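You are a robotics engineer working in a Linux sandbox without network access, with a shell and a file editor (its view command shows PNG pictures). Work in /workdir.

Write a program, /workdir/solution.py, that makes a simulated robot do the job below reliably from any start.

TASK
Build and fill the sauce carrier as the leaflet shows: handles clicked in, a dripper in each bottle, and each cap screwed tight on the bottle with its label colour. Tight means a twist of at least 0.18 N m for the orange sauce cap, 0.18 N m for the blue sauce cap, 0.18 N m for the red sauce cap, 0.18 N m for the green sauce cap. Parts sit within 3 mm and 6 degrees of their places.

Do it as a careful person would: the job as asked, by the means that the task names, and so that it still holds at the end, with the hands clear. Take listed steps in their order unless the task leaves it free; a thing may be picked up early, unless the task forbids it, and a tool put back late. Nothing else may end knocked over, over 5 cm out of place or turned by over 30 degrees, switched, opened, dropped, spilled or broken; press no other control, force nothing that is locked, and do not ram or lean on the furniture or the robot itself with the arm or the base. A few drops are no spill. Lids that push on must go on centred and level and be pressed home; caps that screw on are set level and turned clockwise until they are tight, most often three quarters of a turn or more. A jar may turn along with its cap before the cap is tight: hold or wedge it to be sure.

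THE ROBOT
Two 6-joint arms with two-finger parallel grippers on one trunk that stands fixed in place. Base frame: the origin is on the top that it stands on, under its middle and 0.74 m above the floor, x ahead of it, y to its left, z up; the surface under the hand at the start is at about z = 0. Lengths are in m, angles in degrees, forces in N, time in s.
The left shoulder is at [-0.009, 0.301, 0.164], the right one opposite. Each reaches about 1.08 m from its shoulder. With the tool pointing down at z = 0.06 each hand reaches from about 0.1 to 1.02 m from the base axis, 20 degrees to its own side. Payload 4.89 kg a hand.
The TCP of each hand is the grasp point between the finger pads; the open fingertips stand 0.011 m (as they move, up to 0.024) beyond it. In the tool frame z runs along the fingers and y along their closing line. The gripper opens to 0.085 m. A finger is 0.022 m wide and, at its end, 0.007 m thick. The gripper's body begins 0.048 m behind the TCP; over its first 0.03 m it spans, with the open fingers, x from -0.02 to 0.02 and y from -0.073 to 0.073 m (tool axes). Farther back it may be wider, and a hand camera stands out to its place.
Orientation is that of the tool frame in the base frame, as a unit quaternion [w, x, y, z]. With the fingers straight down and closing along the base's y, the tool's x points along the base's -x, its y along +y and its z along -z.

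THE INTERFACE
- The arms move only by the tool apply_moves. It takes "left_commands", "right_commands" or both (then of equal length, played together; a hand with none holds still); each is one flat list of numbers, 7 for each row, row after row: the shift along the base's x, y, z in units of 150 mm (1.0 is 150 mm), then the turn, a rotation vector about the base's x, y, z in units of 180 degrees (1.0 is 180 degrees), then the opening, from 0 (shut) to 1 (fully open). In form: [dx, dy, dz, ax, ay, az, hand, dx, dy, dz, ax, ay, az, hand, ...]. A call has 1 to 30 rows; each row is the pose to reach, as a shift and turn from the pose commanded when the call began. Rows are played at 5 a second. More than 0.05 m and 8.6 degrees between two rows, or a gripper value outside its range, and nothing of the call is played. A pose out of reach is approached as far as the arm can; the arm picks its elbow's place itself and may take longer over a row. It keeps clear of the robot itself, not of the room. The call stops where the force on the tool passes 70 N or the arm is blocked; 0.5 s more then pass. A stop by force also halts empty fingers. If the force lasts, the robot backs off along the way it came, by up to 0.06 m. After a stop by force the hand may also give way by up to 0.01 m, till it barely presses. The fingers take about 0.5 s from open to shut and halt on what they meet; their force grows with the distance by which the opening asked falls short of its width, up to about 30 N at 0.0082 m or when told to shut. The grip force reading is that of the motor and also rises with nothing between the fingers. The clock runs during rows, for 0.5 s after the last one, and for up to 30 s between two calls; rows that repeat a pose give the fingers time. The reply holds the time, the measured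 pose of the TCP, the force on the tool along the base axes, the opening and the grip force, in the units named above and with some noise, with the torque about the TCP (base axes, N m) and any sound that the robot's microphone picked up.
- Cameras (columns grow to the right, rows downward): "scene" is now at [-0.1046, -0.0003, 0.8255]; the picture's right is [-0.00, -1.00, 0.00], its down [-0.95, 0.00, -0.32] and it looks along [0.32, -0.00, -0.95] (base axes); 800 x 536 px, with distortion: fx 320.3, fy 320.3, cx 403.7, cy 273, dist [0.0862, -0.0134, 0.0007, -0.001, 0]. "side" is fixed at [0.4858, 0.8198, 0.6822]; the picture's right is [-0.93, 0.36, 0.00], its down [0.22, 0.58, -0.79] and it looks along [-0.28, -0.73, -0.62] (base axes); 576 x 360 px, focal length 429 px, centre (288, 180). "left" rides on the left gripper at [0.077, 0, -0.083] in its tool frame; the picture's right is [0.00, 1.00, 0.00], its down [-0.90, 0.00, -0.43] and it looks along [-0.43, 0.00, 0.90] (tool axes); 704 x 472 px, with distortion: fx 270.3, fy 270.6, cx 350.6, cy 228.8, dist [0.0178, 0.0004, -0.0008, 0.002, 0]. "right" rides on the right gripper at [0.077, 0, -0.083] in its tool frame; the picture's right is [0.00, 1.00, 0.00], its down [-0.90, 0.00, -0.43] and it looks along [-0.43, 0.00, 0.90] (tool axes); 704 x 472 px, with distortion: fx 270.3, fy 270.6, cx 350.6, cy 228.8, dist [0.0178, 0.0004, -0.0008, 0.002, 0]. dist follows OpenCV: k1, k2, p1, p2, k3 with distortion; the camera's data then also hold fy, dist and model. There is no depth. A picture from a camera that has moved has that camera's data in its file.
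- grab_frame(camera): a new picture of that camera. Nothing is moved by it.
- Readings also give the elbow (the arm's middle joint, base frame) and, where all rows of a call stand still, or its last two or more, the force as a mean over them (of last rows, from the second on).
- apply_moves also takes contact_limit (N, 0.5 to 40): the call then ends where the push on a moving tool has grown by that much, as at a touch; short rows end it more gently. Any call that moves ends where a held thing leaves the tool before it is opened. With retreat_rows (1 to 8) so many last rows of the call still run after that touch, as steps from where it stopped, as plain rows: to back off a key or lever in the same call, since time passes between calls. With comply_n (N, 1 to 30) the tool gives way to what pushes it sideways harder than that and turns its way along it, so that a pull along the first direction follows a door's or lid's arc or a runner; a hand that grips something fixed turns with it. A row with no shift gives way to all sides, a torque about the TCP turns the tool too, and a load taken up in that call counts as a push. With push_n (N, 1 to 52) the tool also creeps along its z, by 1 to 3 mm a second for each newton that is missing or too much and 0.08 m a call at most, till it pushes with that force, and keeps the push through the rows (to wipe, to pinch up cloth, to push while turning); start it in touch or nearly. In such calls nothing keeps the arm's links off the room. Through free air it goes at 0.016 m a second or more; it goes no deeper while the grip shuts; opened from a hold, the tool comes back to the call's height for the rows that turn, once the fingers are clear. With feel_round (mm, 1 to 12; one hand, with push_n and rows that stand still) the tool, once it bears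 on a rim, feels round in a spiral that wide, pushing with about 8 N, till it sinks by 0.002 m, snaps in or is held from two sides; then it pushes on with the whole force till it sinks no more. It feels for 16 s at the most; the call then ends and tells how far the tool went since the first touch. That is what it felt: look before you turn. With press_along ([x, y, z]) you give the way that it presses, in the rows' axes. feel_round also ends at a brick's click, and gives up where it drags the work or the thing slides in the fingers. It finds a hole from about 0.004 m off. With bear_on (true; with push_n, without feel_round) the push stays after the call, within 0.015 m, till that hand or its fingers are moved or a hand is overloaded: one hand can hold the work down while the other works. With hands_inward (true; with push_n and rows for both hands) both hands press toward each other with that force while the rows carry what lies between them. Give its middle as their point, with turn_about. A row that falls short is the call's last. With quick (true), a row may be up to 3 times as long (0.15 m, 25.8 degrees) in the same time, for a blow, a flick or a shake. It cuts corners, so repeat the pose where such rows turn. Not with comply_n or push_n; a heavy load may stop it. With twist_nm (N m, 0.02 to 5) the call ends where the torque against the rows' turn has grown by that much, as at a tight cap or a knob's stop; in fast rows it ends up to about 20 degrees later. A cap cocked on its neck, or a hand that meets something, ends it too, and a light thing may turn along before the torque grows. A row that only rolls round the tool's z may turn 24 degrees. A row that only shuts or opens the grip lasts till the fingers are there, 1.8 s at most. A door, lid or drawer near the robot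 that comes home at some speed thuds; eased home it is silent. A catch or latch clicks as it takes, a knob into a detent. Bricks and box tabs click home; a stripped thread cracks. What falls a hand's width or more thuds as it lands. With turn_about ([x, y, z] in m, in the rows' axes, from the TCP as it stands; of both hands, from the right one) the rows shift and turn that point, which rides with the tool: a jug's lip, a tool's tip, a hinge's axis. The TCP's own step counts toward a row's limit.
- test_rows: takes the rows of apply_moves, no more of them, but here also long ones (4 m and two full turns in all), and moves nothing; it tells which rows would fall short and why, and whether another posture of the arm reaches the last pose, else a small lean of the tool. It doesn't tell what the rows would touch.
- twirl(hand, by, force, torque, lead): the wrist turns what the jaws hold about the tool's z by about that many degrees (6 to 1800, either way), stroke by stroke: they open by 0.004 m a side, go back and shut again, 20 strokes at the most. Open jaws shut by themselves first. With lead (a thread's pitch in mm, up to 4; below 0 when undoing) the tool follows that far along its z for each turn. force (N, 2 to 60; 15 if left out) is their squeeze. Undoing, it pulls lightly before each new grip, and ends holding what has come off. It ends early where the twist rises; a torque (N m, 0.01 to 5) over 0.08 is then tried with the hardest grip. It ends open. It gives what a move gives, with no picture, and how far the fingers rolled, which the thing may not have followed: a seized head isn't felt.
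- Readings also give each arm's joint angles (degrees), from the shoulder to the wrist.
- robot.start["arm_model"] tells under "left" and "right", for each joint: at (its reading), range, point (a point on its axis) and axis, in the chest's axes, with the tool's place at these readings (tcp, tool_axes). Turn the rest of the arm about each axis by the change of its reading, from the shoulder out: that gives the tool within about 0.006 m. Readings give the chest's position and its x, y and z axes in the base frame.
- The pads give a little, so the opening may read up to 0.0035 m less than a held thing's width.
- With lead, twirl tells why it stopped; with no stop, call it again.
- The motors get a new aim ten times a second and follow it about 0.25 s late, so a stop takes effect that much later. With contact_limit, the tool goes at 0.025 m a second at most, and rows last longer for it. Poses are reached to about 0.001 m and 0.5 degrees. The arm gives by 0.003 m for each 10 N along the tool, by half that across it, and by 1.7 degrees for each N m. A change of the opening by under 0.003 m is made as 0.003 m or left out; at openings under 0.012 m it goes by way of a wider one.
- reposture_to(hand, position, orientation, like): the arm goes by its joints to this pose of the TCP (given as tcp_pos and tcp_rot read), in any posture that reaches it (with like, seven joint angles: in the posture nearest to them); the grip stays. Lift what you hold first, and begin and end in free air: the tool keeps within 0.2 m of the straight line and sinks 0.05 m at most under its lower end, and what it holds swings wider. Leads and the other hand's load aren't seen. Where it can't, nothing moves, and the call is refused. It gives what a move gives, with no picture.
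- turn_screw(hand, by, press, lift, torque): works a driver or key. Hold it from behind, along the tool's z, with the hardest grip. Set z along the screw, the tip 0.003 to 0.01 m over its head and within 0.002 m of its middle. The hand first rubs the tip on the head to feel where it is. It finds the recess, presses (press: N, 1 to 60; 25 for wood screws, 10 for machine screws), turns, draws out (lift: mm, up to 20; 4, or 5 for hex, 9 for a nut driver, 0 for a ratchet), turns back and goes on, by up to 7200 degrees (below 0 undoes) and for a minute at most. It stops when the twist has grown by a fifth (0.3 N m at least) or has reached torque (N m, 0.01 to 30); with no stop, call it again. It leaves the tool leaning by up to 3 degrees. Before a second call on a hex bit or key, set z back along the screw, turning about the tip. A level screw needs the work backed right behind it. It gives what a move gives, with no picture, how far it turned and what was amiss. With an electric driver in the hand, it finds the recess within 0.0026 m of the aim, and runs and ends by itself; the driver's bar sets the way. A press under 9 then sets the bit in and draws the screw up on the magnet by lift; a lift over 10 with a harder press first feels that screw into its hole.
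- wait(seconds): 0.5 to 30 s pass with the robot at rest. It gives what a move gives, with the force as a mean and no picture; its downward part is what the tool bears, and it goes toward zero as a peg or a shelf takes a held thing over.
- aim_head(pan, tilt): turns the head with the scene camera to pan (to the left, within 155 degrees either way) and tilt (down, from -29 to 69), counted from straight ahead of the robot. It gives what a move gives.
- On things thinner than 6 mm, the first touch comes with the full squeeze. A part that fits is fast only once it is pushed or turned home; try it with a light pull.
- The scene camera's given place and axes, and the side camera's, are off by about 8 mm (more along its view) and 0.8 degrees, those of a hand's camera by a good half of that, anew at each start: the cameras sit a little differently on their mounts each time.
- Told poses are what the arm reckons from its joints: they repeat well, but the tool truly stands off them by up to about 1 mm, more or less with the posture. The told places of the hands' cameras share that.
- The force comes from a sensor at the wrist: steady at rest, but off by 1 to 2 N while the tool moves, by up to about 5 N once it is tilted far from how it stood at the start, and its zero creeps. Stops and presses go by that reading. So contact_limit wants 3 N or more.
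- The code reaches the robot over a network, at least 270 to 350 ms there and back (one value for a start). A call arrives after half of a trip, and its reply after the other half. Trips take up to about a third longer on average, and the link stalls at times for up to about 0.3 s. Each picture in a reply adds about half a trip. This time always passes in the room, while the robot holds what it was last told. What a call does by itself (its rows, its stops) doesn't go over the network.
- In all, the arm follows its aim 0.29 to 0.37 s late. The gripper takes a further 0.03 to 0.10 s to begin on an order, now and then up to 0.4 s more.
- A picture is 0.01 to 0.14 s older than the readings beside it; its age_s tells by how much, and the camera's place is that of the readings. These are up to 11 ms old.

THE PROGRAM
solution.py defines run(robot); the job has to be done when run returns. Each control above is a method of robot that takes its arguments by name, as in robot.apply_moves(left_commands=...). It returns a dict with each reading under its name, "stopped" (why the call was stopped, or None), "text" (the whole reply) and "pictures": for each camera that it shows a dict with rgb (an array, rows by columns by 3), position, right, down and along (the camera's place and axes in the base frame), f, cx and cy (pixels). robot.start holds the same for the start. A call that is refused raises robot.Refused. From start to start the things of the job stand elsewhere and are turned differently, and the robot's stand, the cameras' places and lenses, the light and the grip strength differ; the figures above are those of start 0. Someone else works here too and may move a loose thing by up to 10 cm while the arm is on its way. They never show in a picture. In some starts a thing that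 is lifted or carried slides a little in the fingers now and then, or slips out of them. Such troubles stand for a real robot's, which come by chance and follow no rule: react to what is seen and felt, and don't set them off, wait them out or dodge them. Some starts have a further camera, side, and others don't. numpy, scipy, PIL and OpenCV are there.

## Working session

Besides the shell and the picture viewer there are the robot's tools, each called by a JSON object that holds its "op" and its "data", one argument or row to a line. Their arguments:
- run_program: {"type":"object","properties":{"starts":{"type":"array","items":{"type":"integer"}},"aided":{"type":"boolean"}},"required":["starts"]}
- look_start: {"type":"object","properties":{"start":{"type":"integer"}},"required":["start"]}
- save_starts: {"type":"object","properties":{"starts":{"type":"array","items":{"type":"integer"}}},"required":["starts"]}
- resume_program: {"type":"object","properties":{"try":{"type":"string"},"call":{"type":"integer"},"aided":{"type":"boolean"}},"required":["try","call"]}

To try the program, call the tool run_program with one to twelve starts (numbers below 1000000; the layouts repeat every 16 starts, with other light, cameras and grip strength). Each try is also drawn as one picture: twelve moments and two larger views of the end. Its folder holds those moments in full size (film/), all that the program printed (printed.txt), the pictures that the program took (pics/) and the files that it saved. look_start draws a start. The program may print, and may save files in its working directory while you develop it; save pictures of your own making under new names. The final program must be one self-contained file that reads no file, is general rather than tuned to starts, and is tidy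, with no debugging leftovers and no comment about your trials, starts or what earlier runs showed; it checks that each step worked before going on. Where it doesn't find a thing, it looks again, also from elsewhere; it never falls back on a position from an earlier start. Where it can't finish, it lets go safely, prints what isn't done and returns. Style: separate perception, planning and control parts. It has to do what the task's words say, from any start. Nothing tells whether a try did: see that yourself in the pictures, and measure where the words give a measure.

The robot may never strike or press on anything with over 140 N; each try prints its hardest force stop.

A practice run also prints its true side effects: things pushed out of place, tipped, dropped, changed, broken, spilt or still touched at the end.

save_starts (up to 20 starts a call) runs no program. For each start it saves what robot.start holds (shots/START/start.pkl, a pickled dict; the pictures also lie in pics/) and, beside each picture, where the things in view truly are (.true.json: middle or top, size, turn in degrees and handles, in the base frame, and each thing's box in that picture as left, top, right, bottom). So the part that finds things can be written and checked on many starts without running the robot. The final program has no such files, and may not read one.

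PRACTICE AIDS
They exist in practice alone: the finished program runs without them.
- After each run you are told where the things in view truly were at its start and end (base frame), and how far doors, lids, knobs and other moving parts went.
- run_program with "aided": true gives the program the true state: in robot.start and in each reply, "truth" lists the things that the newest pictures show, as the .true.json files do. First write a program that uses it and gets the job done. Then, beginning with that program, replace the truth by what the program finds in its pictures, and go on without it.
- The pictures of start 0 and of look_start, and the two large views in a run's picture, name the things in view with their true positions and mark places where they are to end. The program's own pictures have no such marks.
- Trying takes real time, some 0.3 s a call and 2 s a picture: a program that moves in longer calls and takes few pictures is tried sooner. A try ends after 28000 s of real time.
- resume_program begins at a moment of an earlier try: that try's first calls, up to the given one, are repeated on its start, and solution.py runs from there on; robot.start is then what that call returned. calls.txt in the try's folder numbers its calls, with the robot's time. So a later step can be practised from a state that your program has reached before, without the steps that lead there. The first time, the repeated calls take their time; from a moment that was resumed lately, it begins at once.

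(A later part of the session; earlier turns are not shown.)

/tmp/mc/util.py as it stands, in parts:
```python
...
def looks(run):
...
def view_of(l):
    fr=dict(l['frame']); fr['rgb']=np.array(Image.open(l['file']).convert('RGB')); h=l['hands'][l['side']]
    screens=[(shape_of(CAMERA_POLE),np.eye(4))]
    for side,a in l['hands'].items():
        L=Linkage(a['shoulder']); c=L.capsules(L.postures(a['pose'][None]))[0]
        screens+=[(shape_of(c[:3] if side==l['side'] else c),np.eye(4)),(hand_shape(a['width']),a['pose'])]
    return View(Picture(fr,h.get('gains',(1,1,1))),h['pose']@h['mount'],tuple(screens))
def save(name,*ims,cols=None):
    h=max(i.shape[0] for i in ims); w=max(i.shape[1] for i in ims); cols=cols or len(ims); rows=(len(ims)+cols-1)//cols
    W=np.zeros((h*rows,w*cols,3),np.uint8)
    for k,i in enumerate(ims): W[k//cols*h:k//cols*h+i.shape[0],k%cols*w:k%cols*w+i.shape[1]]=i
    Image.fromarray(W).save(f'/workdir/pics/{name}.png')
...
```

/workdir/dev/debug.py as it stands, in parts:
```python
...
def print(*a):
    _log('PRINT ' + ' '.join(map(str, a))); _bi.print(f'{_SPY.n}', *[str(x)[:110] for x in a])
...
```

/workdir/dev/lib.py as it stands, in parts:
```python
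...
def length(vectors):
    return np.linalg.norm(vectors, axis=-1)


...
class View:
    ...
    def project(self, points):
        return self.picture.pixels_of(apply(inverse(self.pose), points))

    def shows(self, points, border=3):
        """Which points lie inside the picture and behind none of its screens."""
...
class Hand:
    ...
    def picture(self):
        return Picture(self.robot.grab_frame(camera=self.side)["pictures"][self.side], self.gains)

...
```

```bash
cd /workdir && cat src/c_kit.py; cat dev/util.py
```

```text
# ======================================================================================
# The kit and the hand
# ======================================================================================

def mirrored(spans_list, axis):
    """The boxes and their mirror images along one axis."""
    flipped = [[(-high, -low) if index == axis else (low, high)
                for index, (low, high) in enumerate(spans)] for spans in spans_list]
    return list(spans_list) + flipped


def base_shape():
    end = [[(119.3, 137.3), (-45, 45), (12, 72)], [(112.1, 119.3), (-26.9, 26.9), (12, 72)]]
    end += mirrored([[(112.1, 119.3), (34.4, 45), (12, 72)]], 1)
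    shape = Shape(2.5).boxes([[(-137.3, 137.3), (-48, 48), (0, 12)]] + mirrored(end, 0))
    for hole in grid((-128.4, 128.4), (-28.1, 28.1), [0]):
        shape.rings([(72, 3.5)], shift(hole * MM))
    return shape


def slat_shape():
    teeth = mirrored([[(3.6, 53.4), (-3, 3), (0, 55)], [(60.6, 118), (-3, 3), (0, 55)]], 0)
    return Shape(1.5).boxes([[(-118, 118), (-3, 3), (0, 30)]] + teeth)


def divider_shape():
    hooks = mirrored([[(34.3, 40), (-2.5, 2.5), (20, 30)]], 0)
    return Shape(1.25).boxes([[(-40, 40), (-2.5, 2.5), (30, 56)],
                              [(-26.5, 26.5), (-2.5, 2.5), (0, 30)]] + hooks)


def handle_shape():
    grip, across = [(-15.4, 7.4), (15.4, 7.4)], shift(66.5 * MM * Z) @ turn(X * 90 * DEG)
    shape = Shape().lathe(grip, across).rings(grip, across)
    wire = np.array([(0, 28.1, 0), (0, 28.1, 55), (0, 26.6, 60.8), (0, 22.4, 65), (0, 16, 66.5)])
    for half in wire, wire * [1, -1, 1]:
        for start, step in zip(half, np.diff(half, axis=0)):
            frame = shift(start * MM) @ turn(-X * np.arctan2(step[1], step[2]))
            shape.lathe([(0, 2.9), (length(step), 2.9)], frame)
    return shape


def bottle_shape():
    profile = [(0, 22.6), (18, 22.6), (42, 21.6), (58, 23.2), (82, 23.2), (100, 17.8),
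               (120, 10), (130, 10), (130, 10.9), (142, 10.9)]
    return Shape().lathe(profile).rings([(0, 22.6), (59.3, 23.2), (76.3, 23.2), (142, 10.9), (142, 7.4)])


def dripper_shape():
    profile = [(0, 5.9), (9.2, 6.75), (9.2, 10), (12.2, 10), (12.2, 6.15), (22, 6.05)]
    return Shape(1).lathe(profile).rings([(0, 5.9), (9.2, 10), (12.2, 10), (22, 6.05), (22, 1.7)])


def cap_shape():
    profile = [(0, 14.65), (30, 14.65)]
    return Shape(1.5).lathe(profile).rings(profile)


def tray_shape(half_x, half_y, racks=()):
    shape = Shape(5).boxes(racks)
    floor = [[(-half_x, half_x), (-half_y, half_y), (0, 4)]]
    rims = mirrored([[(half_x - 4, half_x), (-half_y, half_y), (4, 12)]], 0)
    rims += mirrored([[(-half_x, half_x), (half_y - 4, half_y), (4, 12)]], 1)
    for x, y in (half_x, half_y), (-half_x, -half_y):
        shape.lines([(x, -0.88 * y, 12), (x, 0.88 * y, 12)])
        shape.lines([(-0.9 * x, y, 12), (0.9 * x, y, 12)])
    return shape.boxes(floor + rims, creases=False)


def leaflet_shape():
    """The room that the leaning leaflet takes, with its origin in the middle of its lower edge."""
    return Shape().boxes([[(0, 10), (-225, 225), (0, 305)]], turn(Y * 30 * DEG), creases=False)


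@dataclass(frozen=True)
class Pinch:
    """A way to hold a part, in millimetres and degrees.

    The pads meet the part `width` apart, on either side of `point`, and the fingertips reach `bite`
    beyond that point. The hand comes from above and closes along the part's y, unless it is `turned`
    from there, and it may lean about its closing line by any of the `leans`.
    With `on_shoulder`, the fingertips rest on a shoulder of the part, so that it can't tilt.
    """
    point: tuple
    width: float
    bite: float
    leans: tuple
    turned: tuple = (0, 0, 0)
    on_shoulder: bool = False


@dataclass(eq=False)
class Kind:
    """What things of one sort have in common.

    `skin` lists points of the surface (mm) that show one of the `colours`, and `tints` tell
    the sauces apart. `rests` are the turns (degrees) from upright in which it can lie, rising, and
    `spins` the turns about its own z that change nothing. Things that are hard to spot are first
    sought on their `tray`, which may have `sockets` for them (x, y in mm, yaw in degrees). A thing
    counts as seen with `least_in_sight` of its outline in sight, and `least_support` (upright, lying)
    of that on edges. Where its ends are alike in outline, `hole` tells which has a dark hole (0 below,
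    1 above) and the radius of the rim round it (mm). The first of the `pinches` is the one to fit it
    with; the others, the surest first, serve to stand it up.
    """
    name: str
    count: int
    shape: Shape
    colours: tuple = ()
    skin: np.ndarray = None
    tints: tuple = ()
    rests: tuple = ((0, 0, 0),)
    spins: tuple = (0, 180)
    tray: "Kind" = None
    sockets: tuple = ()
    viewing_distance: float = 0.24
    least_in_sight: float = 0.6
    least_support: tuple = ()
    hole: tuple = ()
    pinches: tuple = ()

    @property
    def is_round(self):
        return len(self.spins) > 2

    @property
    def sight(self):
        """How far a camera can make out such a thing."""
        return 2.2 * self.viewing_distance

    @cached_property
    def resting_poses(self):
        """One pose for each way of lying, on a floor at z = 0 with the middle over the origin."""
        turns = turn(np.array(self.rests) * DEG) @ shift(-self.shape.middle)
        return shift(-apply(turns, self.shape.corners).min(axis=1) * Z) @ turns


def band(radius, *heights):
    return np.vstack([circle(6) * radius + Z * height for height in heights])


ANY_SPIN = tuple(range(0, 360, 15))
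END_TO_END, TOP_TO_BOTTOM = (0, 0, -90), (90, 0, 0)
SAUCES = ("orange", "blue", "red", "green")
RACKS = [[(50, 131.5), (-126, 126), (4, 18.5)], [(-12, 12), (-120, 120), (4, 18)],
         [(-95, -64.5), (-110, 110), (4, 22)]]
TRAY_FLOOR = 4 * MM
SOCKET_LEANS = (0, 3, -3, 6, -6, 9, -9)
CAP_WIDTH = 29.7 * MM
LOOSE, HELD, FITTED = "loose", "held", "fitted"

LEAFLET = Kind("leaflet", 1, leaflet_shape())
BLUE_TRAY = Kind("blue tray", 1, tray_shape(147.5, 133, RACKS), ("slate",),
                 grid((-125, -40, 30), np.linspace(-110, 110, 6), [4]), spins=(0,), least_support=(0.58,))
WHITE_TRAY = Kind("white tray", 1, tray_shape(149, 120.5), ("white",),
                  grid(np.linspace(-130, 130, 5), np.linspace(-105, 105, 4), [4]),
                  least_in_sight=0.7, least_support=(0.68,))
BASE = Kind("base", 1, base_shape(), ("walnut",),
            np.r_[grid((-90, -30, 30, 90), (-20, 20), [12]), grid((-128, 128), (-40, 0, 40), [72])],
            least_in_sight=0.45, least_support=(0.58,),
            pinches=(Pinch((124.7, 0, 60), 25.2, 14, (0, 15), END_TO_END),))
SLAT = Kind("slat", 2, slat_shape(), ("wood",), grid((-105, -80, -30, 30, 80, 105), [0], (35, 54)),
            rests=((0, 0, 0), (0, 90, 0), (90, 0, 0)), tray=BLUE_TRAY, sockets=((62, 0, 90), (120, 0, 90)),
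            least_in_sight=0.45, least_support=(0.45, 0.55),
            pinches=(Pinch((0, 0, 44), 6, 12, (0, 15, 30)), Pinch((20, 0, 44), 6, 10, (45, 60)),
                     Pinch((0, 0, 27.5), 55, -8.6, (45,), TOP_TO_BOTTOM),
                     Pinch((0, 0, 27.5), 55, 1.6, (0,), TOP_TO_BOTTOM)))
DIVIDER = Kind("divider", 3, divider_shape(), ("wood",), grid((-30, -10, 10, 30), [0], (36, 55)),
               rests=((0, 0, 0), (90, 0, 0)), tray=BLUE_TRAY,
               sockets=((0, -88, 90), (0, 0, 90), (0, 88, 90)),
               least_in_sight=0.45, least_support=(0.52, 0.6),
               pinches=(Pinch((0, 0, 47), 5, 10, (0, 15, 30)), Pinch((0, 0, 30), 80, -9.1, (45,), END_TO_END),
                        Pinch((0, 0, 34), 80, -2.8, (70, 110), END_TO_END),
                        Pinch((0, 0, 34), 80, 1.1, (90,), END_TO_END)))
HANDLE = Kind("handle", 2, handle_shape(), ("red",),
              apply(turn(X * 90 * DEG), band(4, -11, 11)) + 66.5 * Z,
              rests=((0, 0, 0), (0, 86, 0)), tray=BLUE_TRAY, sockets=((-80, -60, 0), (-80, 60, 0)),
              least_support=(0.48, 0.45),
              pinches=(Pinch((0, 0, 52), 62, 9, (0, 15, 30, 45, 60)), Pinch((0, 0, 44), 62, 1, (70,)),
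                       Pinch((0, 0, 42), 62, -1.8, (55,)), Pinch((0, 0, 66.5), 14.8, 3, (80, 90, 100), TOP_TO_BOTTOM),
                       Pinch((0, 28.1, 40), 5.8, 2, (70, 85, 100))))
BOTTLE = Kind("bottle", 4, bottle_shape(), ("orange", "white", "red", "green"),
              np.r_[band(16, 15), band(16, 92), band(11, 106)],
              tints=((0.33, 0.36), (0.06, 0.13), (0.78, 0.5), (0.02, 0.48)),
              rests=((0, 0, 0), (0, 90, 0)), spins=ANY_SPIN, least_in_sight=0.7, least_support=(0.48, 0.5),
              pinches=(Pinch((0, 0, 135), 22.4, 13, (0, 15, 30)),
                       Pinch((0, 0, 66), 46.4, 14, (30, 45, 60, 90, 115)),
                       Pinch((0, 0, 70), 46.4, 6, (45, 60, 90, 115)), Pinch((0, 0, 14), 45.2, 7, (70, 90, 115))))
DRIPPER = Kind("dripper", 4, dripper_shape(), ("white",), np.r_[band(8, 12), band(4.5, 22)],
               rests=((0, 0, 0), (0, 70, 0), (0, 110, 0)), spins=ANY_SPIN,
               tray=WHITE_TRAY, viewing_distance=0.14, least_in_sight=0.8, least_support=(0.36, 0.42), hole=(1, 4),
               pinches=(Pinch((0, 0, 18), 12.5, 6.2, (0,), on_shoulder=True),
                        Pinch((0, 0, 10.7), 20.2, 3, (35, 60, 90, 120)),
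                        Pinch((0, 0, 6), 20.2, 3, (90,)), Pinch((0, 0, 15.5), 20.2, 3, (90,))))
CAP = Kind("cap", 4, cap_shape(), SAUCES, np.r_[band(10, 8), band(10, 28)],
           tints=((0.46, 0.54), (-0.3, -0.32), (1.0, 0.17), (-0.32, 0.38)),
           rests=((0, 0, 0), (0, 90, 0)), spins=ANY_SPIN, least_in_sight=0.7, least_support=(0.6, 0.71),
           pinches=(Pinch((0, 0, 20), 29.7, 8, (0, 15, 30, 45, 60)),))
TRAYS = (BLUE_TRAY, WHITE_TRAY)
FIXTURES = TRAYS + (BASE,)
PARTS = (BOTTLE, CAP, HANDLE, SLAT, DIVIDER, DRIPPER)
KINDS = FIXTURES + PARTS


@dataclass(eq=False)
class Thing:
    """One thing, as last seen.

    `extent` tells how much outline that sighting rested on, and `tints` holds the tints of all
    sightings. A thing that sits in a socket or a seat has a `carrier`, and goes along with it.
    """
    kind: Kind
    pose: np.ndarray
    tints: tuple = ()
    support: float = 0.0
    extent: float = 0.0
    sauce: str = ""
    doubted: bool = False
    state: str = LOOSE
    carrier: "Thing" = None

    @property
    def middle(self):
        return apply(self.pose, self.kind.shape.middle)

    @property
    def top(self):
        return apply(self.pose, self.kind.shape.bounds.high * Z)

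    @property
    def corners(self):
        return apply(self.pose, self.kind.shape.corners)

    def distance(self, points):
        return self.kind.shape.distance(apply(inverse(self.pose), points))

    def overlaps(self, other):
        return any(a.distance(apply(b.pose, b.kind.shape.cores)).min() < -MM
                   for a, b in ((self, other), (other, self)))


def fingertip(width):
    """How far the fingertips stand beyond the TCP at this opening."""
    return -0.0328 + np.sqrt(0.0572 ** 2 - (width / 2 - 0.0057) ** 2)


def hand_shape(width):
    """The fingers, their links and the palm in the tool frame."""
    gap, tip = width / 2 / MM, fingertip(width) / MM
    finger = [[(-11, 11), (gap, gap + 7), (tip - 37.5, tip)],
              [(-7.5, 7.5), (gap + 7, gap + 13), (tip - 37.5, tip - 6)],
              [(-14, 14), (gap, gap + 32), (tip - 55, tip - 37.5)],
              [(-19, 19), (max(gap * 0.6, 5), 72), (-90, tip - 55)]]
    return Shape(50).boxes(mirrored(finger, 1) + [[(-20, 20), (-45, 45), (-90, -54)]])


def open_fingers():
    """The edges of the fully open fingers that a hand's camera sees."""
    shape = Shape(1.5)
    for chain in ([(10.54, 49.82, -25), (10.62, 49.75, -10)],
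                  [(10.81, 49.48, -1), (10.74, 49.45, 6)],
                  [(10.05, 48.91, 8.63), (10.05, 42.74, 8.57)],
                  [(6, 42.85, 10.9), (-6, 42.85, 10.9)],
                  [(-11.28, 42.98, 5), (-11.48, 43.07, -25)],
                  [(9.17, 28.03, -50.98), (8.88, 19.59, -60.48)],
                  [(11.22, 74.8, -46.08), (11.88, 74.36, -38.16)],
                  [(8.18, 65.77, -34.24), (8.33, 60.65, -32.52)]):
        shape.lines(chain).lines(np.array(chain) * [1, -1, 1])
    return shape


OPEN_FINGERS = open_fingers()
CAMERA_HOUSINGS = Shape().boxes([[(60, 98), (-21, 21), (-120, -78)], [(-55, -33), (-20, 20), (-125, -80)]],
                                creases=False)
FULLY_OPEN = 0.085
SIDES = ("left", "right")
OTHER = {"left": "right", "right": "left"}
import pickle, numpy as np, sys, time, glob
sys.path.insert(0,'/workdir/dev')
from lib import *
from rect import rect, sheet
np.set_printoptions(precision=2,suppress=True,linewidth=200)
U=np.r_[[MM]*3,[DEG]*3]
def dataset(s,tags=('survey',),run='014'):
    truth,log=pickle.load(open(f'/workdir/runs/{run}_start{s}/views.pkl','rb'))
    M={side:measure_mount([Picture(l[2]) for l in [l for l in log if l[1]==side][1:3]]) for side in ('left','right')}
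    V=[View(Picture(l[2]),l[3][l[1]][0]@M[l[1]],[(hand_shape(.085),l[3][l[1]][0])]) for l in log if l[0] in tags]
    return truth,V
def rv(v,o,u,w,ur,vr,s,grid=10,gamma=1): return rect({'rgb':v.picture.rgb},o,u,w,ur,vr,s,grid,gamma,v.project)
def dimfit(obs, groups, spread=1.2):
    """obs: (view, shape, pose); groups: name -> f(points mm)-> displacement per mm"""
    A=[];ms=[]
    for v,sh,P in obs:
        m=EdgeMatch(v,sh,P,1.6)
        J=np.stack([np.sum((v.project(apply(P,m.points+f(m.points*1000)*1e-4))-m.pixels)*m.normals,1)*10 for f in groups.values()],1)
        A.append(J); ms.append(m)
    x=np.zeros(len(groups))
    for it in range(12):
        N=np.eye(len(x))*.5; g=-x*.5
        for J,m in zip(A,ms):
            m.spread=spread*(1.6 if it<5 else 1); gap,sup=m.pull(J@x); w=m.weights*sup/(sup+.3)
            N+=J.T@(J*w[:,None]); g+=J.T@(gap*w)
        x+=np.linalg.solve(N,g)
    sd=np.sqrt(np.diag(np.linalg.inv(N)))
    print('  '.join(f'{k}:{a:+.2f}({s:.2f})' for k,a,s in zip(groups,x,sd)))
def coord(ax,val,cond=lambda p:True):
    def f(p):
        d=np.zeros_like(p); v=np.abs(p[:,ax]) if ax<2 else p[:,ax]
        d[:,ax]=(np.abs(v-val)<1e-3)*cond(p)*(np.sign(p[:,ax]) if ax<2 else 1); return d
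    return f
def overlay(v,items,sc=2,crop=None,gamma=.7):
    im=cv2.resize((255*(v.picture.rgb.clip(0,255)/255)**gamma).astype(np.uint8),None,fx=sc,fy=sc,interpolation=cv2.INTER_CUBIC)
    for sh,P in items:
        m=EdgeMatch(v,sh,P,1); gap,sup=m.pull()
        for (x,y),s in zip((m.pixels+.5)*sc-.5,sup):
            c=(0,255,0) if s>.25 else (255,0,255)
            if sc>=2: cv2.circle(im,(int(round(x*16)),int(round(y*16))),12,c,-1,cv2.LINE_AA,4)
            else: im[int(round(y)),int(round(x))]=c
    if crop: im=im[int(crop[1]*sc):int(crop[3]*sc),int(crop[0]*sc):int(crop[2]*sc)]
    return im
import json
from PIL import Image
MOUNTS=pickle.load(open('/workdir/dev/mounts.pkl','rb'))
def pic3(run,name,width=None):
    f=glob.glob(f'/workdir/runs/{run}_start3/pics/{name}_*.json')[0]; c=json.load(open(f)); c['rgb']=np.array(Image.open(f[:-4]+'png').convert('RGB'))
    side='left' if 'left' in f else 'right'
    T=shift(-np.array({'left':[1.23,-.43,-.25],'right':[.36,-.19,-.08]}[side])*MM)@told_camera_pose(c)@inverse(NOMINAL_MOUNT)
    v=View(Picture(c),T@MOUNTS[3,side],[(hand_shape(width),T)] if width is not None else []); v.tool=T; return v
def true_things(truth,caps=True):
    out=[]
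    for t in truth:
        n=t['name']; k=[K for w,K in(('base',BASE),('slat',SLAT),('divider',DIVIDER),('handle',HANDLE),('bottle',BOTTLE),('dripper',DRIPPER),(' cap',CAP)) if w in n]
        if not k: continue
        k=k[0]; c=[c for w,c in(('comeback','orange'),('ranch','blue'),('pepper','red'),('green','green'),('orange','orange'),('blue','blue'),('red ','red')) if w in n]
        P=standing(t['centre'],t['yaw']*DEG)@shift(-k.shape.middle)
        th=Thing(k,P,sauce=c[0] if c else ''); th.tilt=t.get('tilt',0); out.append(th)
    b=[t for t in out if t.kind is BOTTLE and t.sauce=='green']
    if caps and b:
        for dx,c in((-.07,'green'),(0,'orange'),(.07,'red')):
            th=Thing(CAP,shift([dx,.075,0])@b[0].pose,sauce=c); th.tilt=0; out.append(th)
    return out

def told_camera_pose(picture):
    pose = shift(picture["position"])
    pose[:3, :3] = Rotation.from_matrix(np.c_[picture["right"], picture["down"], picture["along"]]).as_matrix()
    return pose

def looks(run):
    out=[]; f=open(f'/workdir/runs/{run}/looks.pkl','rb')
    while True:
        try: out.append(pickle.load(f))
        except EOFError: break
    files=sorted(glob.glob(f'/workdir/runs/{run}/pics/*.json'))
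    metas=[(x,json.load(open(x))) for x in files]
    for l in out:
        c=[x for x,m in metas if l['side'] in x.split('/')[-1] and np.allclose(m['position'],l['frame']['position'],atol=1e-6) and np.allclose(m['along'],l['frame']['along'],atol=1e-6)]
        l['file']=c[0][:-4]+'png' if c else None
    return out
KN={k.name:k for k in KINDS+(LEAFLET,)}
def things_of(l):
    T=[Thing(**{**{('tints' if k=='tint' else k):((v,) if k=='tint' else v) for k,v in t.items()},'kind':KN[t['kind']]}) for t in l['things']]
    for t in T: t.carrier=None if t.carrier is None else T[t.carrier]
    return T
def view_of(l):
    fr=dict(l['frame']); fr['rgb']=np.array(Image.open(l['file']).convert('RGB')); h=l['hands'][l['side']]
    screens=[(shape_of(CAMERA_POLE),np.eye(4))]
    for side,a in l['hands'].items():
        L=Linkage(a['shoulder']); c=L.capsules(L.postures(a['pose'][None]))[0]
        screens+=[(shape_of(c[:3] if side==l['side'] else c),np.eye(4)),(hand_shape(a['width']),a['pose'])]
    return View(Picture(fr,h.get('gains',(1,1,1))),h['pose']@h['mount'],tuple(screens))
def save(name,*ims,cols=None):
    h=max(i.shape[0] for i in ims); w=max(i.shape[1] for i in ims); cols=cols or len(ims); rows=(len(ims)+cols-1)//cols
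    W=np.zeros((h*rows,w*cols,3),np.uint8)
    for k,i in enumerate(ims): W[k//cols*h:k//cols*h+i.shape[0],k%cols*w:k%cols*w+i.shape[1]]=i
    Image.fromarray(W).save(f'/workdir/pics/{name}.png')
_LC={}
def look(run,n):
    if run not in _LC: _LC[run]=looks(run)
    return next(l for l in _LC[run] if l['n']==n)
def planner_of(l):
    sc=Scene(); sc.things=things_of(l); L={a:Linkage(h['shoulder']) for a,h in l['hands'].items()}
    post={a:L[a].postures(h['pose'][None])[0] for a,h in l['hands'].items()}
    P=Planner(sc,L,lambda a:post[a]); P.post=post; return sc,P
```

```bash
cd /workdir && cat dev/mc1.txt && cat > dev/tmp.py <<'EOF'
from util import *
run='031_start82'
L=looks(run)
p=np.array([0.376,0.641,0.010])
ims=[]
for l in L:
    if l['n']<385 or l['n']>470 or not l['file']: continue
    v=view_of(l); d=length(v.eye-p)
    if v.shows(p[None])[0] and d<0.36:
        px=v.project(p[None])[0]
        print(l['n'],l['side'],v.eye,round(d,3),px)
        x,y=px.astype(int)
        if 24<x<680 and 24<y<448:
            im=cv2.resize(v.picture.rgb[y-24:y+24,x-24:x+24].clip(0,255).astype(np.uint8),None,fx=6,fy=6,interpolation=cv2.INTER_CUBIC)
            cv2.putText(im,f"{l['n']} {d:.3f}",(4,20),0,0.6,(0,255,0),2); ims.append(im)
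save('a',*ims[:12],cols=4)
EOF
cd dev && python tmp.py
```

```text
seed 0 y0 0.15 base [0.37 0.15] 83 red [ 0.14 -0.05  0.07] cap [ 0.05 -0.11]  55
seed 1 y0 0.25 base [0.32 0.27] -33 red [ 0.13 -0.12  0.07] cap [ 0.22 -0.09] shift [  8. -29.  28.]  150
seed 2 y0 0.15 base [0.35 0.1 ] -160 red [ 0.07 -0.13  0.07] cap [ 0.08 -0.2 ]  48
seed 3 y0 0.15 base [0.36 0.14] -146 red [ 0.05 -0.16  0.02] cap [ 0.16 -0.15] relay:red_bottle 96
seed 4 y0 0.15 base [0.29 0.13] -2 red [ 0.13 -0.04  0.07] cap [ 0.09 -0.19]  53
seed 5 y0 0.15 base [0.33 0.11] -161 red [ 0.12 -0.12  0.07] cap [ 0.15 -0.24]  52
seed 6 y0 0.15 base [0.32 0.12] 175 red [ 0.12 -0.1   0.07] cap [ 0.13 -0.17]  47
seed 7 y0 0.25 base [0.31 0.21] -20 red [ 0.13 -0.06  0.07] cap [ 0.09 -0.16] shift [ 0.  0. 14.]  65
seed 8 y0 0.15 base [0.31 0.17] 133 red [ 0.15 -0.14  0.07] cap [ 0.12 -0.21]  56
seed 9 y0 0.15 base [0.28 0.13] -5 red [ 0.07 -0.09  0.07] cap [ 0.23 -0.11]  55
seed 10 y0 0.35 base [0.31 0.34] 91 red [0.06 0.13 0.02] cap [0.22 0.01] relay:red_bottle relay:red_bottle 119
seed 11 y0 0.6 base [0.28 0.6 ] -81 red [-0.05  0.18  0.07] cap [0.06 0.22] relay:red_dripper relay:green_dripper 51
seed 12 y0 0.5 base [0.3  0.53] 152 red [0.17 0.05 0.07] cap [0.04 0.22] relay:red_dripper relay:green_dripper 54
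391 left [0.38 0.54 0.29] 0.299 [247.88  42.06]
401 left [0.38 0.54 0.33] 0.335 [259.71  48.53]
403 left [0.45 0.64 0.24] 0.242 [345.34 194.71]
407 left [0.45 0.41 0.21] 0.315 [182.56 231.63]
412 left [0.25 0.67 0.32] 0.334 [428.22 182.29]
419 left [0.29 0.8  0.24] 0.292 [431.65 273.29]
431 left [0.09 0.71 0.2 ] 0.356 [413.46 288.43]
454 left [0.45 0.64 0.24] 0.241 [345.06 193.91]
458 left [0.46 0.41 0.2 ] 0.314 [180.12 230.82]
463 left [0.25 0.67 0.32] 0.335 [428.19 183.56]
470 left [0.29 0.8  0.24] 0.292 [431.05 273.88]
```

View /workdir/pics/a.png

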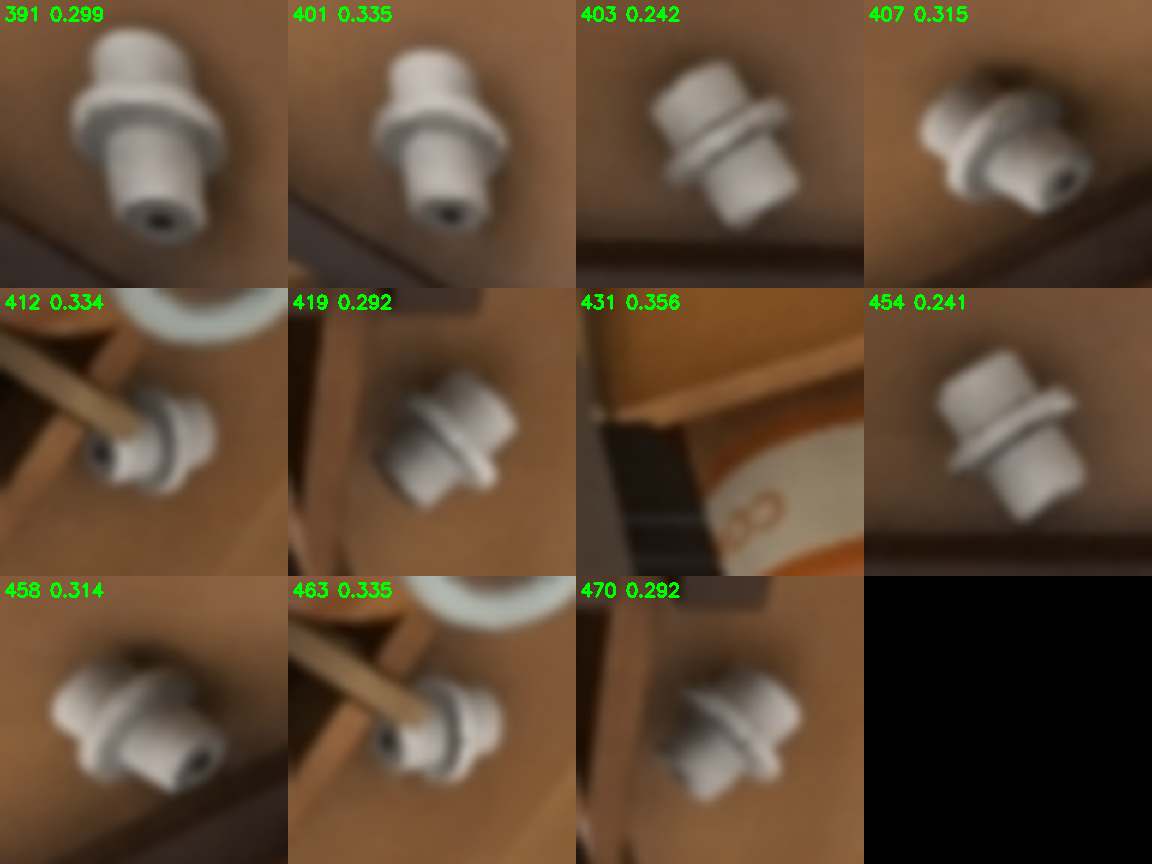

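```bash
cd /workdir && cat dev/sub.py && cat src/f_arm.py src/h_hand.py
```

```text
def sub(path, old, new, count=1):
    path=path if '/' in path else __import__('glob').glob(f'/workdir/src/{path}_*.py')[0]
    s=open(path).read(); assert old in s, (path, old[:70]); open(path,'w').write(s.replace(old,new,count))
def between(path, a, b, new):
    """replace from marker a up to (not including) marker b; b=None -> end"""
    path=path if '/' in path else __import__('glob').glob(f'/workdir/src/{path}_*.py')[0]
    s=open(path).read(); i=s.index(a); j=len(s) if b is None else s.index(b,i+1); open(path,'w').write(s[:i]+new+s[j:])


# ======================================================================================
# Planning: the arms and the room that they need
# ======================================================================================

TOOL_DOWN = turn(Y * np.pi)
CRUISE = 0.42
BERTH = 0.02
TRAVEL_WEIGHTS = np.array([0.6, 1, 1, 0.33, 0.33, 0.2])

# A capsule is a row of seven numbers: two end points and a radius.
CAMERA_POLE = np.array([[0, 0, 0, 0, 0, 0.075, 0.058], [-0.1, 0, 0.11, 0.055, 0, 0.11, 0.033],
                        [-0.01, 0, 0.12, -0.17, 0, 0.85, 0.03]])
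HAND_CAPSULES = np.array([[-0.03, 0, -0.1, 0.08, 0, -0.1, 0.036], [0, -0.05, -0.055, 0, 0.05, -0.055, 0.04],
                          [0, -0.04, -0.01, 0, 0.04, -0.01, 0.03]])


class Linkage:
    """One arm, elbow up and wrist outward.

    A posture is the arm's heading, the reach and height of the wrist from the shoulder, and the
    tool's pitch, roll and spin from straight down. The methods take and give stacks of them.
    """

    UPPER_ARM, FOREARM, OFFSET, WRIST, TOOL = 0.425, 0.392, 0.134, 0.1, 0.242
    LOW = np.array([-168 * DEG, 0.06, -0.1, -100 * DEG, -72 * DEG, -172 * DEG])
    HIGH = np.array([168 * DEG, 0.92, 0.47, 100 * DEG, 72 * DEG, 172 * DEG])
    HOUSING, UPPER, ELBOW, LOWER = range(1, 5)
    HOUSING_SWEEP = 0.225

    def __init__(self, shoulder):
        self.shoulder = np.asarray(shoulder, float)
        self.outward = np.sign(shoulder[1])

    def _angles(self, postures):
        """The upper arm's angle from upright, and the elbow's bend."""
        reach, height, pitch = postures.T[1:4]
        out, up = reach - self.WRIST * np.cos(pitch), height + self.WRIST * np.sin(pitch)
        excess = out ** 2 + up ** 2 - self.UPPER_ARM ** 2 - self.FOREARM ** 2
        bend = np.arccos(np.clip(excess / (2 * self.UPPER_ARM * self.FOREARM), -1, 1))
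        lead = np.arctan2(self.FOREARM * np.sin(bend), self.UPPER_ARM + self.FOREARM * np.cos(bend))
        return np.arctan2(out, up) - lead, bend

    def _wrists(self, postures):
        heading, reach, height = postures.T[:3, :, None]
        ahead = np.cos(heading) * X + np.sin(heading) * Y
        aside = self.outward * np.cross(ahead, Z)
        return self.shoulder + reach * ahead + self.OFFSET * aside + height * Z, ahead, aside

    def poses(self, postures):
        turned = Rotation.from_rotvec(postures[:, :1] * Z) * Rotation.from_euler("YXZ", postures[:, 3:])
        return shift(self._wrists(postures)[0]) @ turn(turned.as_rotvec()) @ TOOL_DOWN @ shift(self.TOOL * Z)

    def postures(self, poses):
        """The nearest posture for each tool pose; `allows` tells whether it is a real one."""
        x, y, z = (poses[:, :3, 3] - self.TOOL * poses[:, :3, 2] - self.shoulder).T
        reach = np.sqrt(np.maximum(x * x + y * y - self.OFFSET ** 2, 0))
        heading = wrapped(np.arctan2(y, x) + self.outward * np.arctan2(self.OFFSET, reach))
        local = turn(-heading[:, None] * Z) @ poses @ TOOL_DOWN
        return np.c_[heading, reach, z, np.arctan2(local[:, 0, 2], local[:, 2, 2]),
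                     np.arcsin(np.clip(-local[:, 1, 2], -1, 1)), np.arctan2(local[:, 1, 0], local[:, 1, 1])]

    def allows(self, postures):
        upper, bend = self._angles(postures)
        wrist_bend = upper + bend - postures[:, 3]
        return (np.all((postures >= self.LOW) & (postures <= self.HIGH), axis=1)
                & (np.abs(upper) < 90 * DEG) & (bend > 20 * DEG) & (bend < 160 * DEG)
                & (wrist_bend > -60 * DEG) & (wrist_bend < 265 * DEG))

    def capsules(self, postures):
        """Column, shoulder housing, upper arm, elbow, forearm and three wrist links, by posture."""
        wrist, ahead, aside = self._wrists(postures)
        upper, pitch = self._angles(postures)[0][:, None], postures[:, 3:4]
        shoulder, tool = self.shoulder + 0 * wrist, self.poses(postures)[:, :3, 2]
        elbow = shoulder + self.UPPER_ARM * (np.sin(upper) * ahead + np.cos(upper) * Z)
        knuckle = wrist - self.WRIST * (np.cos(pitch) * ahead - np.sin(pitch) * Z)
        links = [(shoulder - 0.16 * Z, shoulder + 0.02 * Z, 0.063),
                 (shoulder + 0.038 * aside, shoulder + 0.158 * aside, 0.06),
                 (shoulder + 0.138 * aside, elbow + 0.138 * aside, 0.05),
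                 (elbow + 0.027 * aside, elbow + 0.147 * aside, 0.055),
                 (elbow + 0.007 * aside, knuckle - 0.127 * aside, 0.04),
                 (knuckle - 0.147 * aside, knuckle, 0.041), (knuckle, wrist, 0.043),
                 (wrist - 0.02 * tool, wrist + 0.14 * tool, 0.041)]
        return np.stack([np.c_[start, end, np.full(len(end), radius)] for start, end, radius in links], axis=1)


def beads(capsules, count):
    """Spheres (x, y, z, radius) along capsules; the capsules' axis of the array becomes theirs."""
    first, last = capsules[..., [0, 1, 2, 6]], capsules[..., 3:]
    return np.concatenate(list(np.linspace(first, last, count)), axis=-2)


def capsule_gaps(spheres, capsules):
    """By posture, the least gap between any of its spheres and any of its capsules."""
    axes = capsules[..., None, :, 3:6] - capsules[..., None, :, :3]
    offsets = spheres[..., None, :3] - capsules[..., None, :, :3]
    along = np.clip(np.sum(offsets * axes, axis=-1) / np.sum(axes * axes, axis=-1), 0, 1)
    gaps = length(offsets - along[..., None] * axes) - spheres[..., 3:] - capsules[..., None, :, 6]
    return gaps.min(axis=(1, 2))


def shape_of(capsules):
    shape = Shape()
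    for capsule in capsules:
        axis, radius = capsule[3:6] - capsule[:3], capsule[6] / MM
        frame = shift(capsule[:3]) @ turn(Rotation.align_vectors([axis], [Z])[0].as_rotvec())
        shape.lathe([(-0.7 * radius, radius), (length(axis) / MM + 0.7 * radius, radius)], frame)
    return shape


@lru_cache(maxsize=None)
def hand_spheres(width):
    """Spheres that fill the fingers, the palm and the camera's housings, in the tool frame."""
    spheres = []
    for box in hand_shape(width).solids + CAMERA_HOUSINGS.solids:
        size = box.high - box.low
        counts = np.ceil(size / np.clip(1.4 * size.min(), 0.008, 0.021)).astype(int)
        middles = box.low + (grid(*map(np.arange, counts)) + 0.5) * size / counts
        spheres.append(np.c_[middles, np.full(len(middles), 0.35 * length(size / counts))])
    return np.vstack(spheres)


@dataclass
class Room:
    """What one arm has to keep clear of: things, capsules, and the planes round its work.

    Only the `strip` of the table (from y, to y) is known; elsewhere the hand stays high.
    """
    linkage: Linkage
    things: list
    capsules: np.ndarray
    strip: tuple = (0, 0)
    wall: float = 0.6
    ceiling = 0.68
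    unknown_height = 0.27
    robot_berth = 0.031
    housing_bulge = 0.026

    def gaps_to_things(self, spheres):
        gaps = np.full(spheres.shape[:-1], 2 * BERTH)
        for thing in self.things:
            shape = thing.kind.shape
            extent = length(shape.bounds.high - shape.middle)
            near = length(spheres[..., :3] - thing.middle) - spheres[..., 3] < extent + gaps
            local = apply(inverse(thing.pose), spheres[near, :3])
            nearer = shape.bounds.distance(local) - spheres[near, 3] < gaps[near]
            near[near] = nearer
            if nearer.any():
                gaps[near] = np.minimum(gaps[near], shape.distance(local[nearer]) - spheres[near, 3])
        return gaps.min(axis=-1)

    def clearance(self, postures, width, load=np.zeros((0, 3))):
        """By posture, the least gap round the arm, the hand and the points of its load."""
        result = np.full(len(postures), -1.0)
        allowed = self.linkage.allows(postures)
        if not allowed.any():
            return result
        own, poses = self.linkage.capsules(postures[allowed]), self.linkage.poses(postures[allowed])
        held = np.r_[hand_spheres(round(width, 3)), np.c_[load, np.zeros(len(load))]]
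        hand = np.dstack([apply(poses, held[:, :3]), np.tile(held[:, 3], (len(poses), 1))])
        front = np.hstack([hand, beads(own[:, Linkage.LOWER + 1:], 5)])
        moving = np.hstack([front, beads(own[:, Linkage.UPPER:Linkage.LOWER + 1], 9)])
        bulky = beads(own[:, Linkage.ELBOW:-1], 9) + [0, 0, 0, self.housing_bulge]
        x, y, z, radius = np.moveaxis(front, -1, 0)
        floor = np.where((self.strip[0] < y) & (y < self.strip[1]), 0, self.unknown_height)
        planes = np.min([z - floor, self.wall - x, self.ceiling - z] - radius, axis=(0, 2))
        robot = np.min([capsule_gaps(moving, self.capsules), capsule_gaps(front, own[:, :Linkage.ELBOW]),
                        capsule_gaps(hand, own[:, [Linkage.LOWER]]) + 0.01], axis=0)
        things = self.gaps_to_things(np.hstack([moving, bulky]))
        result[allowed] = np.min([planes, things, 3 * (robot - self.robot_berth)], axis=0)
        return result

    def free_headings(self, posture, berth):
        """The range that the arm can swing through while its shoulder housing gives things this berth."""
        ends = []
        for limit in Linkage.LOW[0], Linkage.HIGH[0]:
            sweep = np.linspace(posture, np.r_[limit, posture[1:]], 240)
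            gaps = self.gaps_to_things(beads(self.linkage.capsules(sweep)[:, [Linkage.HOUSING]], 4))
            ends.append(sweep[np.cumprod(gaps >= min(gaps[0], berth)).sum() - 1, 0])
        return ends

    def _waypoints(self, ends, count=200):
        """Postures to pass through: above both ends of a way, and scattered round them."""
        above = [np.r_[end[:2], height, end[3:5] * level, end[5]] for end in ends for level in (1, 0)
                 for height in np.arange(CRUISE, min(end[2] + 0.01, CRUISE - 0.01), -0.035)]
        low, high = ends.min(axis=0) - 0.7, ends.max(axis=0) + 0.7
        low[1:5], high[1:5] = (0.22, 0.24, 0, 0), (0.65, CRUISE + 0.01, 0, 0)
        return np.r_[np.unique(np.round(above, 3), axis=0), np.random.default_rng(0).uniform(low, high, (count, 6))]

    def route(self, start, goal, headings, width, load):
        """The postures to go through from start to goal within a range of headings, or None if no way is free.

        The way keeps a full berth, but for its ends, which may be in tight places. A load is carried low.
        """
        ends = np.array([start, goal])
        end_gaps = self.clearance(ends, width, load)
        extra = self._waypoints(ends)
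        low, high = headings + np.array([-3, 3]) * DEG
        if not low < goal[0] < high:
            return None
        extra[:, 0] = np.clip(extra[:, 0], low, high)
        nodes = np.r_[ends, extra[self.clearance(extra, width, load) > min(BERTH, end_gaps.max())]]

        @lru_cache(maxsize=None)
        def is_free(a, b):
            way = np.linspace(nodes[a], nodes[b], int(lengths[a, b] / 0.014))
            from_ends = cdist(way * TRAVEL_WEIGHTS, ends * TRAVEL_WEIGHTS)
            needed = np.minimum((end_gaps - 1.5 * MM + np.maximum(from_ends - 0.06, 0) / 6).min(axis=1), BERTH)
            return all(np.all(self.clearance(way[first::4], width, load) >= needed[first::4])
                       for first in (2, 0, 1, 3))

        lengths = cdist(nodes * TRAVEL_WEIGHTS, nodes * TRAVEL_WEIGHTS) + 0.1
        costs = lengths * np.exp(2 * bool(len(load)) * np.add.outer(nodes[:, 2], nodes[:, 2]))
        for _ in range(500):
            totals, previous = dijkstra(costs, indices=1, return_predecessors=True)
            if np.isinf(totals[0]):
                break
            path = [0]
            while path[-1] != 1:
                path.append(previous[path[-1]])
            blocked = next((leg for leg in zip(path, path[1:]) if not is_free(*sorted(leg))), None)
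            if blocked is None:
                return nodes[path[1:]]
            costs[blocked] = costs[blocked[::-1]] = 0
        return None


# ======================================================================================
# Control: one arm
# ======================================================================================

ROW_UNITS = np.array([0.15] * 3 + [np.pi] * 3)
BRISK, STEADY, CAREFUL, CREEP = 0.042, 0.016, 0.005, 0.002  # metres per row
TURN_PER_ROW = 7.5 * DEG
TIPPING_FORCE, TIPPING_TORQUE = 2.5, 0.2


class Setback(Exception):
    """Something did not go as planned; the step can be tried again."""


class Hindrance(Setback):
    """An arm did not get to a posture, or could not work there."""

    def __init__(self, side, posture, reason):
        super().__init__(f"the {side} arm {reason}")
        self.side, self.posture = side, posture


class Hand:
    """Moves one arm and reads its sensors. `readings` is shared by both hands."""

    def __init__(self, robot, readings, side):
        self.robot, self.readings, self.side = robot, readings, side
        shoulder = np.add(robot.start["arm_model"][side]["point"][0], robot.start["chest position"])
        self.linkage = Linkage(shoulder)
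        self.mount, self.gains = NOMINAL_MOUNT, np.ones(3)
        self.opening, self.gripping = FULLY_OPEN, False
        self.load, self.load_width = None, 0.0
        self.load_pose = self.load_as_grasped = None
        self.among_things = False
        self.heard_click = False

    def read(self, name):
        return np.array(self.readings[f"{self.side}_{name}"], float)

    @property
    def pose(self):
        rotation = Rotation.from_quat(np.roll(self.read("tcp_rot"), -1))
        return shift(self.read("tcp_pos")) @ turn(rotation.as_rotvec())

    @property
    def height(self):
        return self.read("tcp_pos")[2]

    @property
    def twist(self):
        return self.read("ft_torque")[2]

    @property
    def posture(self):
        return self.posture_for(self.pose)

    def posture_for(self, pose):
        return self.linkage.postures(pose[None])[0]

    @property
    def width(self):
        return float(np.clip(self.read("width"), 0, FULLY_OPEN))

    @property
    def load_points(self):
        return apply(self.load_pose, self.load.kind.shape.extremes) if self.load else np.zeros((0, 3))

    def picture(self):
        return Picture(self.robot.grab_frame(camera=self.side)["pictures"][self.side], self.gains)

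    def send(self, steps, **options):
        """Plays one row for each step from the present pose. True if a touch ended it early."""
        rows = np.c_[np.array(steps) / ROW_UNITS, np.full(len(steps), self.opening / FULLY_OPEN)]
        try:
            reply = self.robot.apply_moves(**{f"{self.side}_commands": rows.ravel().tolist()}, **options)
        except self.robot.Refused as refusal:
            raise Setback(f"a move was refused: {refusal}") from refusal
        self.readings.clear()
        self.readings.update(reply)
        self.among_things |= "contact_limit" in options
        self.heard_click |= any(sound in str(reply.get("heard")) for sound in ("snap", "click"))
        self._check_load()
        stopped = bool(reply["stopped"]) and (bool(self.load) or "left the tool" not in reply["stopped"])
        if stopped and "contact_limit" not in options:
            raise Hindrance(self.side, self.posture, reply["stopped"])
        return stopped

    def _check_load(self):
        part = self.load
        if part:
            part.pose = self.pose @ self.load_pose
            if self.width < 0.5 * self.load_width:
                self.load, self.gripping = None, False
                part.state, part.doubted = LOOSE, True
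                raise Setback(f"the {part.kind.name} slipped out of the fingers")

    def _travel(self, poses_at, stride, **options):
        """Goes along poses_at(0..1), setting off and arriving gently."""
        way = poses_at(np.linspace(0, 1, 21))
        steps = 20 * np.array([difference(after, before) for before, after in zip(way, way[1:])])
        rows = max(length(steps[:, :3]).max() / stride, length(steps[:, 3:]).max() / TURN_PER_ROW, 1)
        calls = int(max(rows // 29, length(steps[:, 3:]).max() // (165 * DEG))) + 1
        paces = np.r_[0.5, np.ones(int(np.ceil(rows / calls)) - 1), 0.5]
        for call in range(calls):
            poses = poses_at((call + np.cumsum(paces) / paces.sum()) / calls)
            if self.send([difference(pose, self.pose) for pose in poses], **options):
                return True
            if length(difference(poses[-1], self.pose) * [1, 1, 1, 0.1, 0.1, 0.1]) > 6 * MM:
                raise Hindrance(self.side, self.posture, "fell short of its aim")
        return False

    def follow(self, route):
        self.among_things = False
        for posture in route:
            start = self.posture
            self._travel(lambda shares: self.linkage.poses(start + np.outer(shares, posture - start)), BRISK)

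    def glide(self, pose, stride=STEADY, **options):
        """Goes straight to a pose. With contact_limit, True if it touched something on the way."""
        start = self.pose
        step = difference(pose, start)
        return self._travel(lambda shares: [nudged(start, share * step) for share in shares], stride, **options)

    def close_in(self, pose):
        """Goes to a pose along the tool's z, feeling for anything in the way."""
        self.glide(backed_off(pose, 0.04))
        if self.glide(pose, CAREFUL, contact_limit=6):
            raise Hindrance(self.side, self.posture, "met something")
        self.settle_at(pose)

    def settle_at(self, pose, beyond=0.0):
        """Makes small corrections till the TCP, or a point beyond it, is as near to its aim as the arm allows."""
        for tolerance in np.array([0.3, 0.35, 0.4, 0.5, 0.65]) * MM:
            error = difference(pose, self.pose)
            if beyond:
                error = np.r_[apply(pose - self.pose, beyond * Z), 0, 0, 0]
            if length(error * [1, 1, 0.2, 0, 0, 0.06]) < tolerance:
                return
            self.send([error])

    def set_opening(self, opening, gripping=False):
        self.opening, self.gripping = min(opening, FULLY_OPEN), gripping
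        self.send(np.zeros((2, 6)))

    def pinch(self, width):
        """Shuts the fingers on something of this width. If there is none, they open again."""
        self.set_opening(0, gripping=True)
        closed_on_it = max(width - 4.5 * MM, 0.4 * width) < self.width < width + 3 * MM
        if not closed_on_it:
            self.set_opening(max(width, self.width) + FINGER_PLAY)
        return closed_on_it

    def hold(self, part, pose_in_tool):
        self.load, self.load_width = part, self.width
        self.load_pose = self.load_as_grasped = pose_in_tool
        part.state, part.carrier = HELD, None

    def let_go(self):
        if self.load:
            self.load.state, self.load = LOOSE, None
        self.set_opening(self.width + FINGER_PLAY)

    def back_off(self):
        self.send(np.linspace(0, difference(backed_off(self.pose, STAND_OFF), self.pose), 6)[1:])
        self.among_things = False

    def withdraw(self):
        """Lets go of whatever the fingers hold, and backs out from among the things."""
        if self.gripping and self.width > 2 * MM:
            self.let_go()
        if self.among_things:
            self.back_off()

    def touch_down(self, reach):
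        """Goes down, by this much at most, till the tool or its load bears on something."""
        return self.glide(raised(self.pose, -reach), CREEP, contact_limit=5)

    def wiggle_in(self):
        """Lowers a long load by 0.008 m in small circles, in which each of its ends finds its groove.

        True if it still bears on something. An end that bears alone tips the load between the
        pads under a small force, but its torque shows.
        """
        start, force, torque = self.pose, self.read("force"), self.read("ft_torque")
        shares = np.linspace(0, 1, 31)[1:, None]
        circles = 1.7 * MM * np.sin(np.pi * shares) ** 0.4 * np.resize(circle(8), (30, 3))
        touched = self.send(np.c_[circles - 8 * MM * shares * Z, np.zeros((30, 3))], contact_limit=10)
        bearing = (self.read("force") - force)[2] / TIPPING_FORCE
        tipping = abs((self.read("ft_torque") - torque) @ start[:3, 1]) / TIPPING_TORQUE
        return touched or (bearing > 0.5 and tipping > 0.5 and bearing + tipping > 1.3)

    def press(self, force):
        """Presses down on what the tool touches, and keeps pressing."""
        self.send(np.zeros((8, 6)), push_n=force, press_along=[0, 0, -1], bear_on=True)

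    def ease_off(self, sideways=(0, 0)):
        """Ends a hard press, in which the arm has sprung back by about 0.02 m and given way sideways."""
        self.send(np.linspace(0, np.r_[sideways, 0.022, 0, 0, 0], 6)[1:])

    def spin_to(self, spin, point, per_row=TURN_PER_ROW, **options):
        """Turns the upright tool to this spin, keeping it at the point, or over it while it pushes."""
        for remaining_calls in range(int(abs(spin - self.posture[5]) // (170 * DEG)) + 1, 0, -1):
            angle = (spin - self.posture[5]) / remaining_calls
            height = self.height if "push_n" in options else point[2]
            upright = standing(np.r_[point[:2], height], yaw_of(self.pose @ TOOL_DOWN)) @ TOOL_DOWN
            angles = np.linspace(0, angle, int(abs(angle) / per_row) + 2)
            self.send([difference(pose, self.pose) for pose in upright @ turn(np.outer(angles, -Z))], **options)
```

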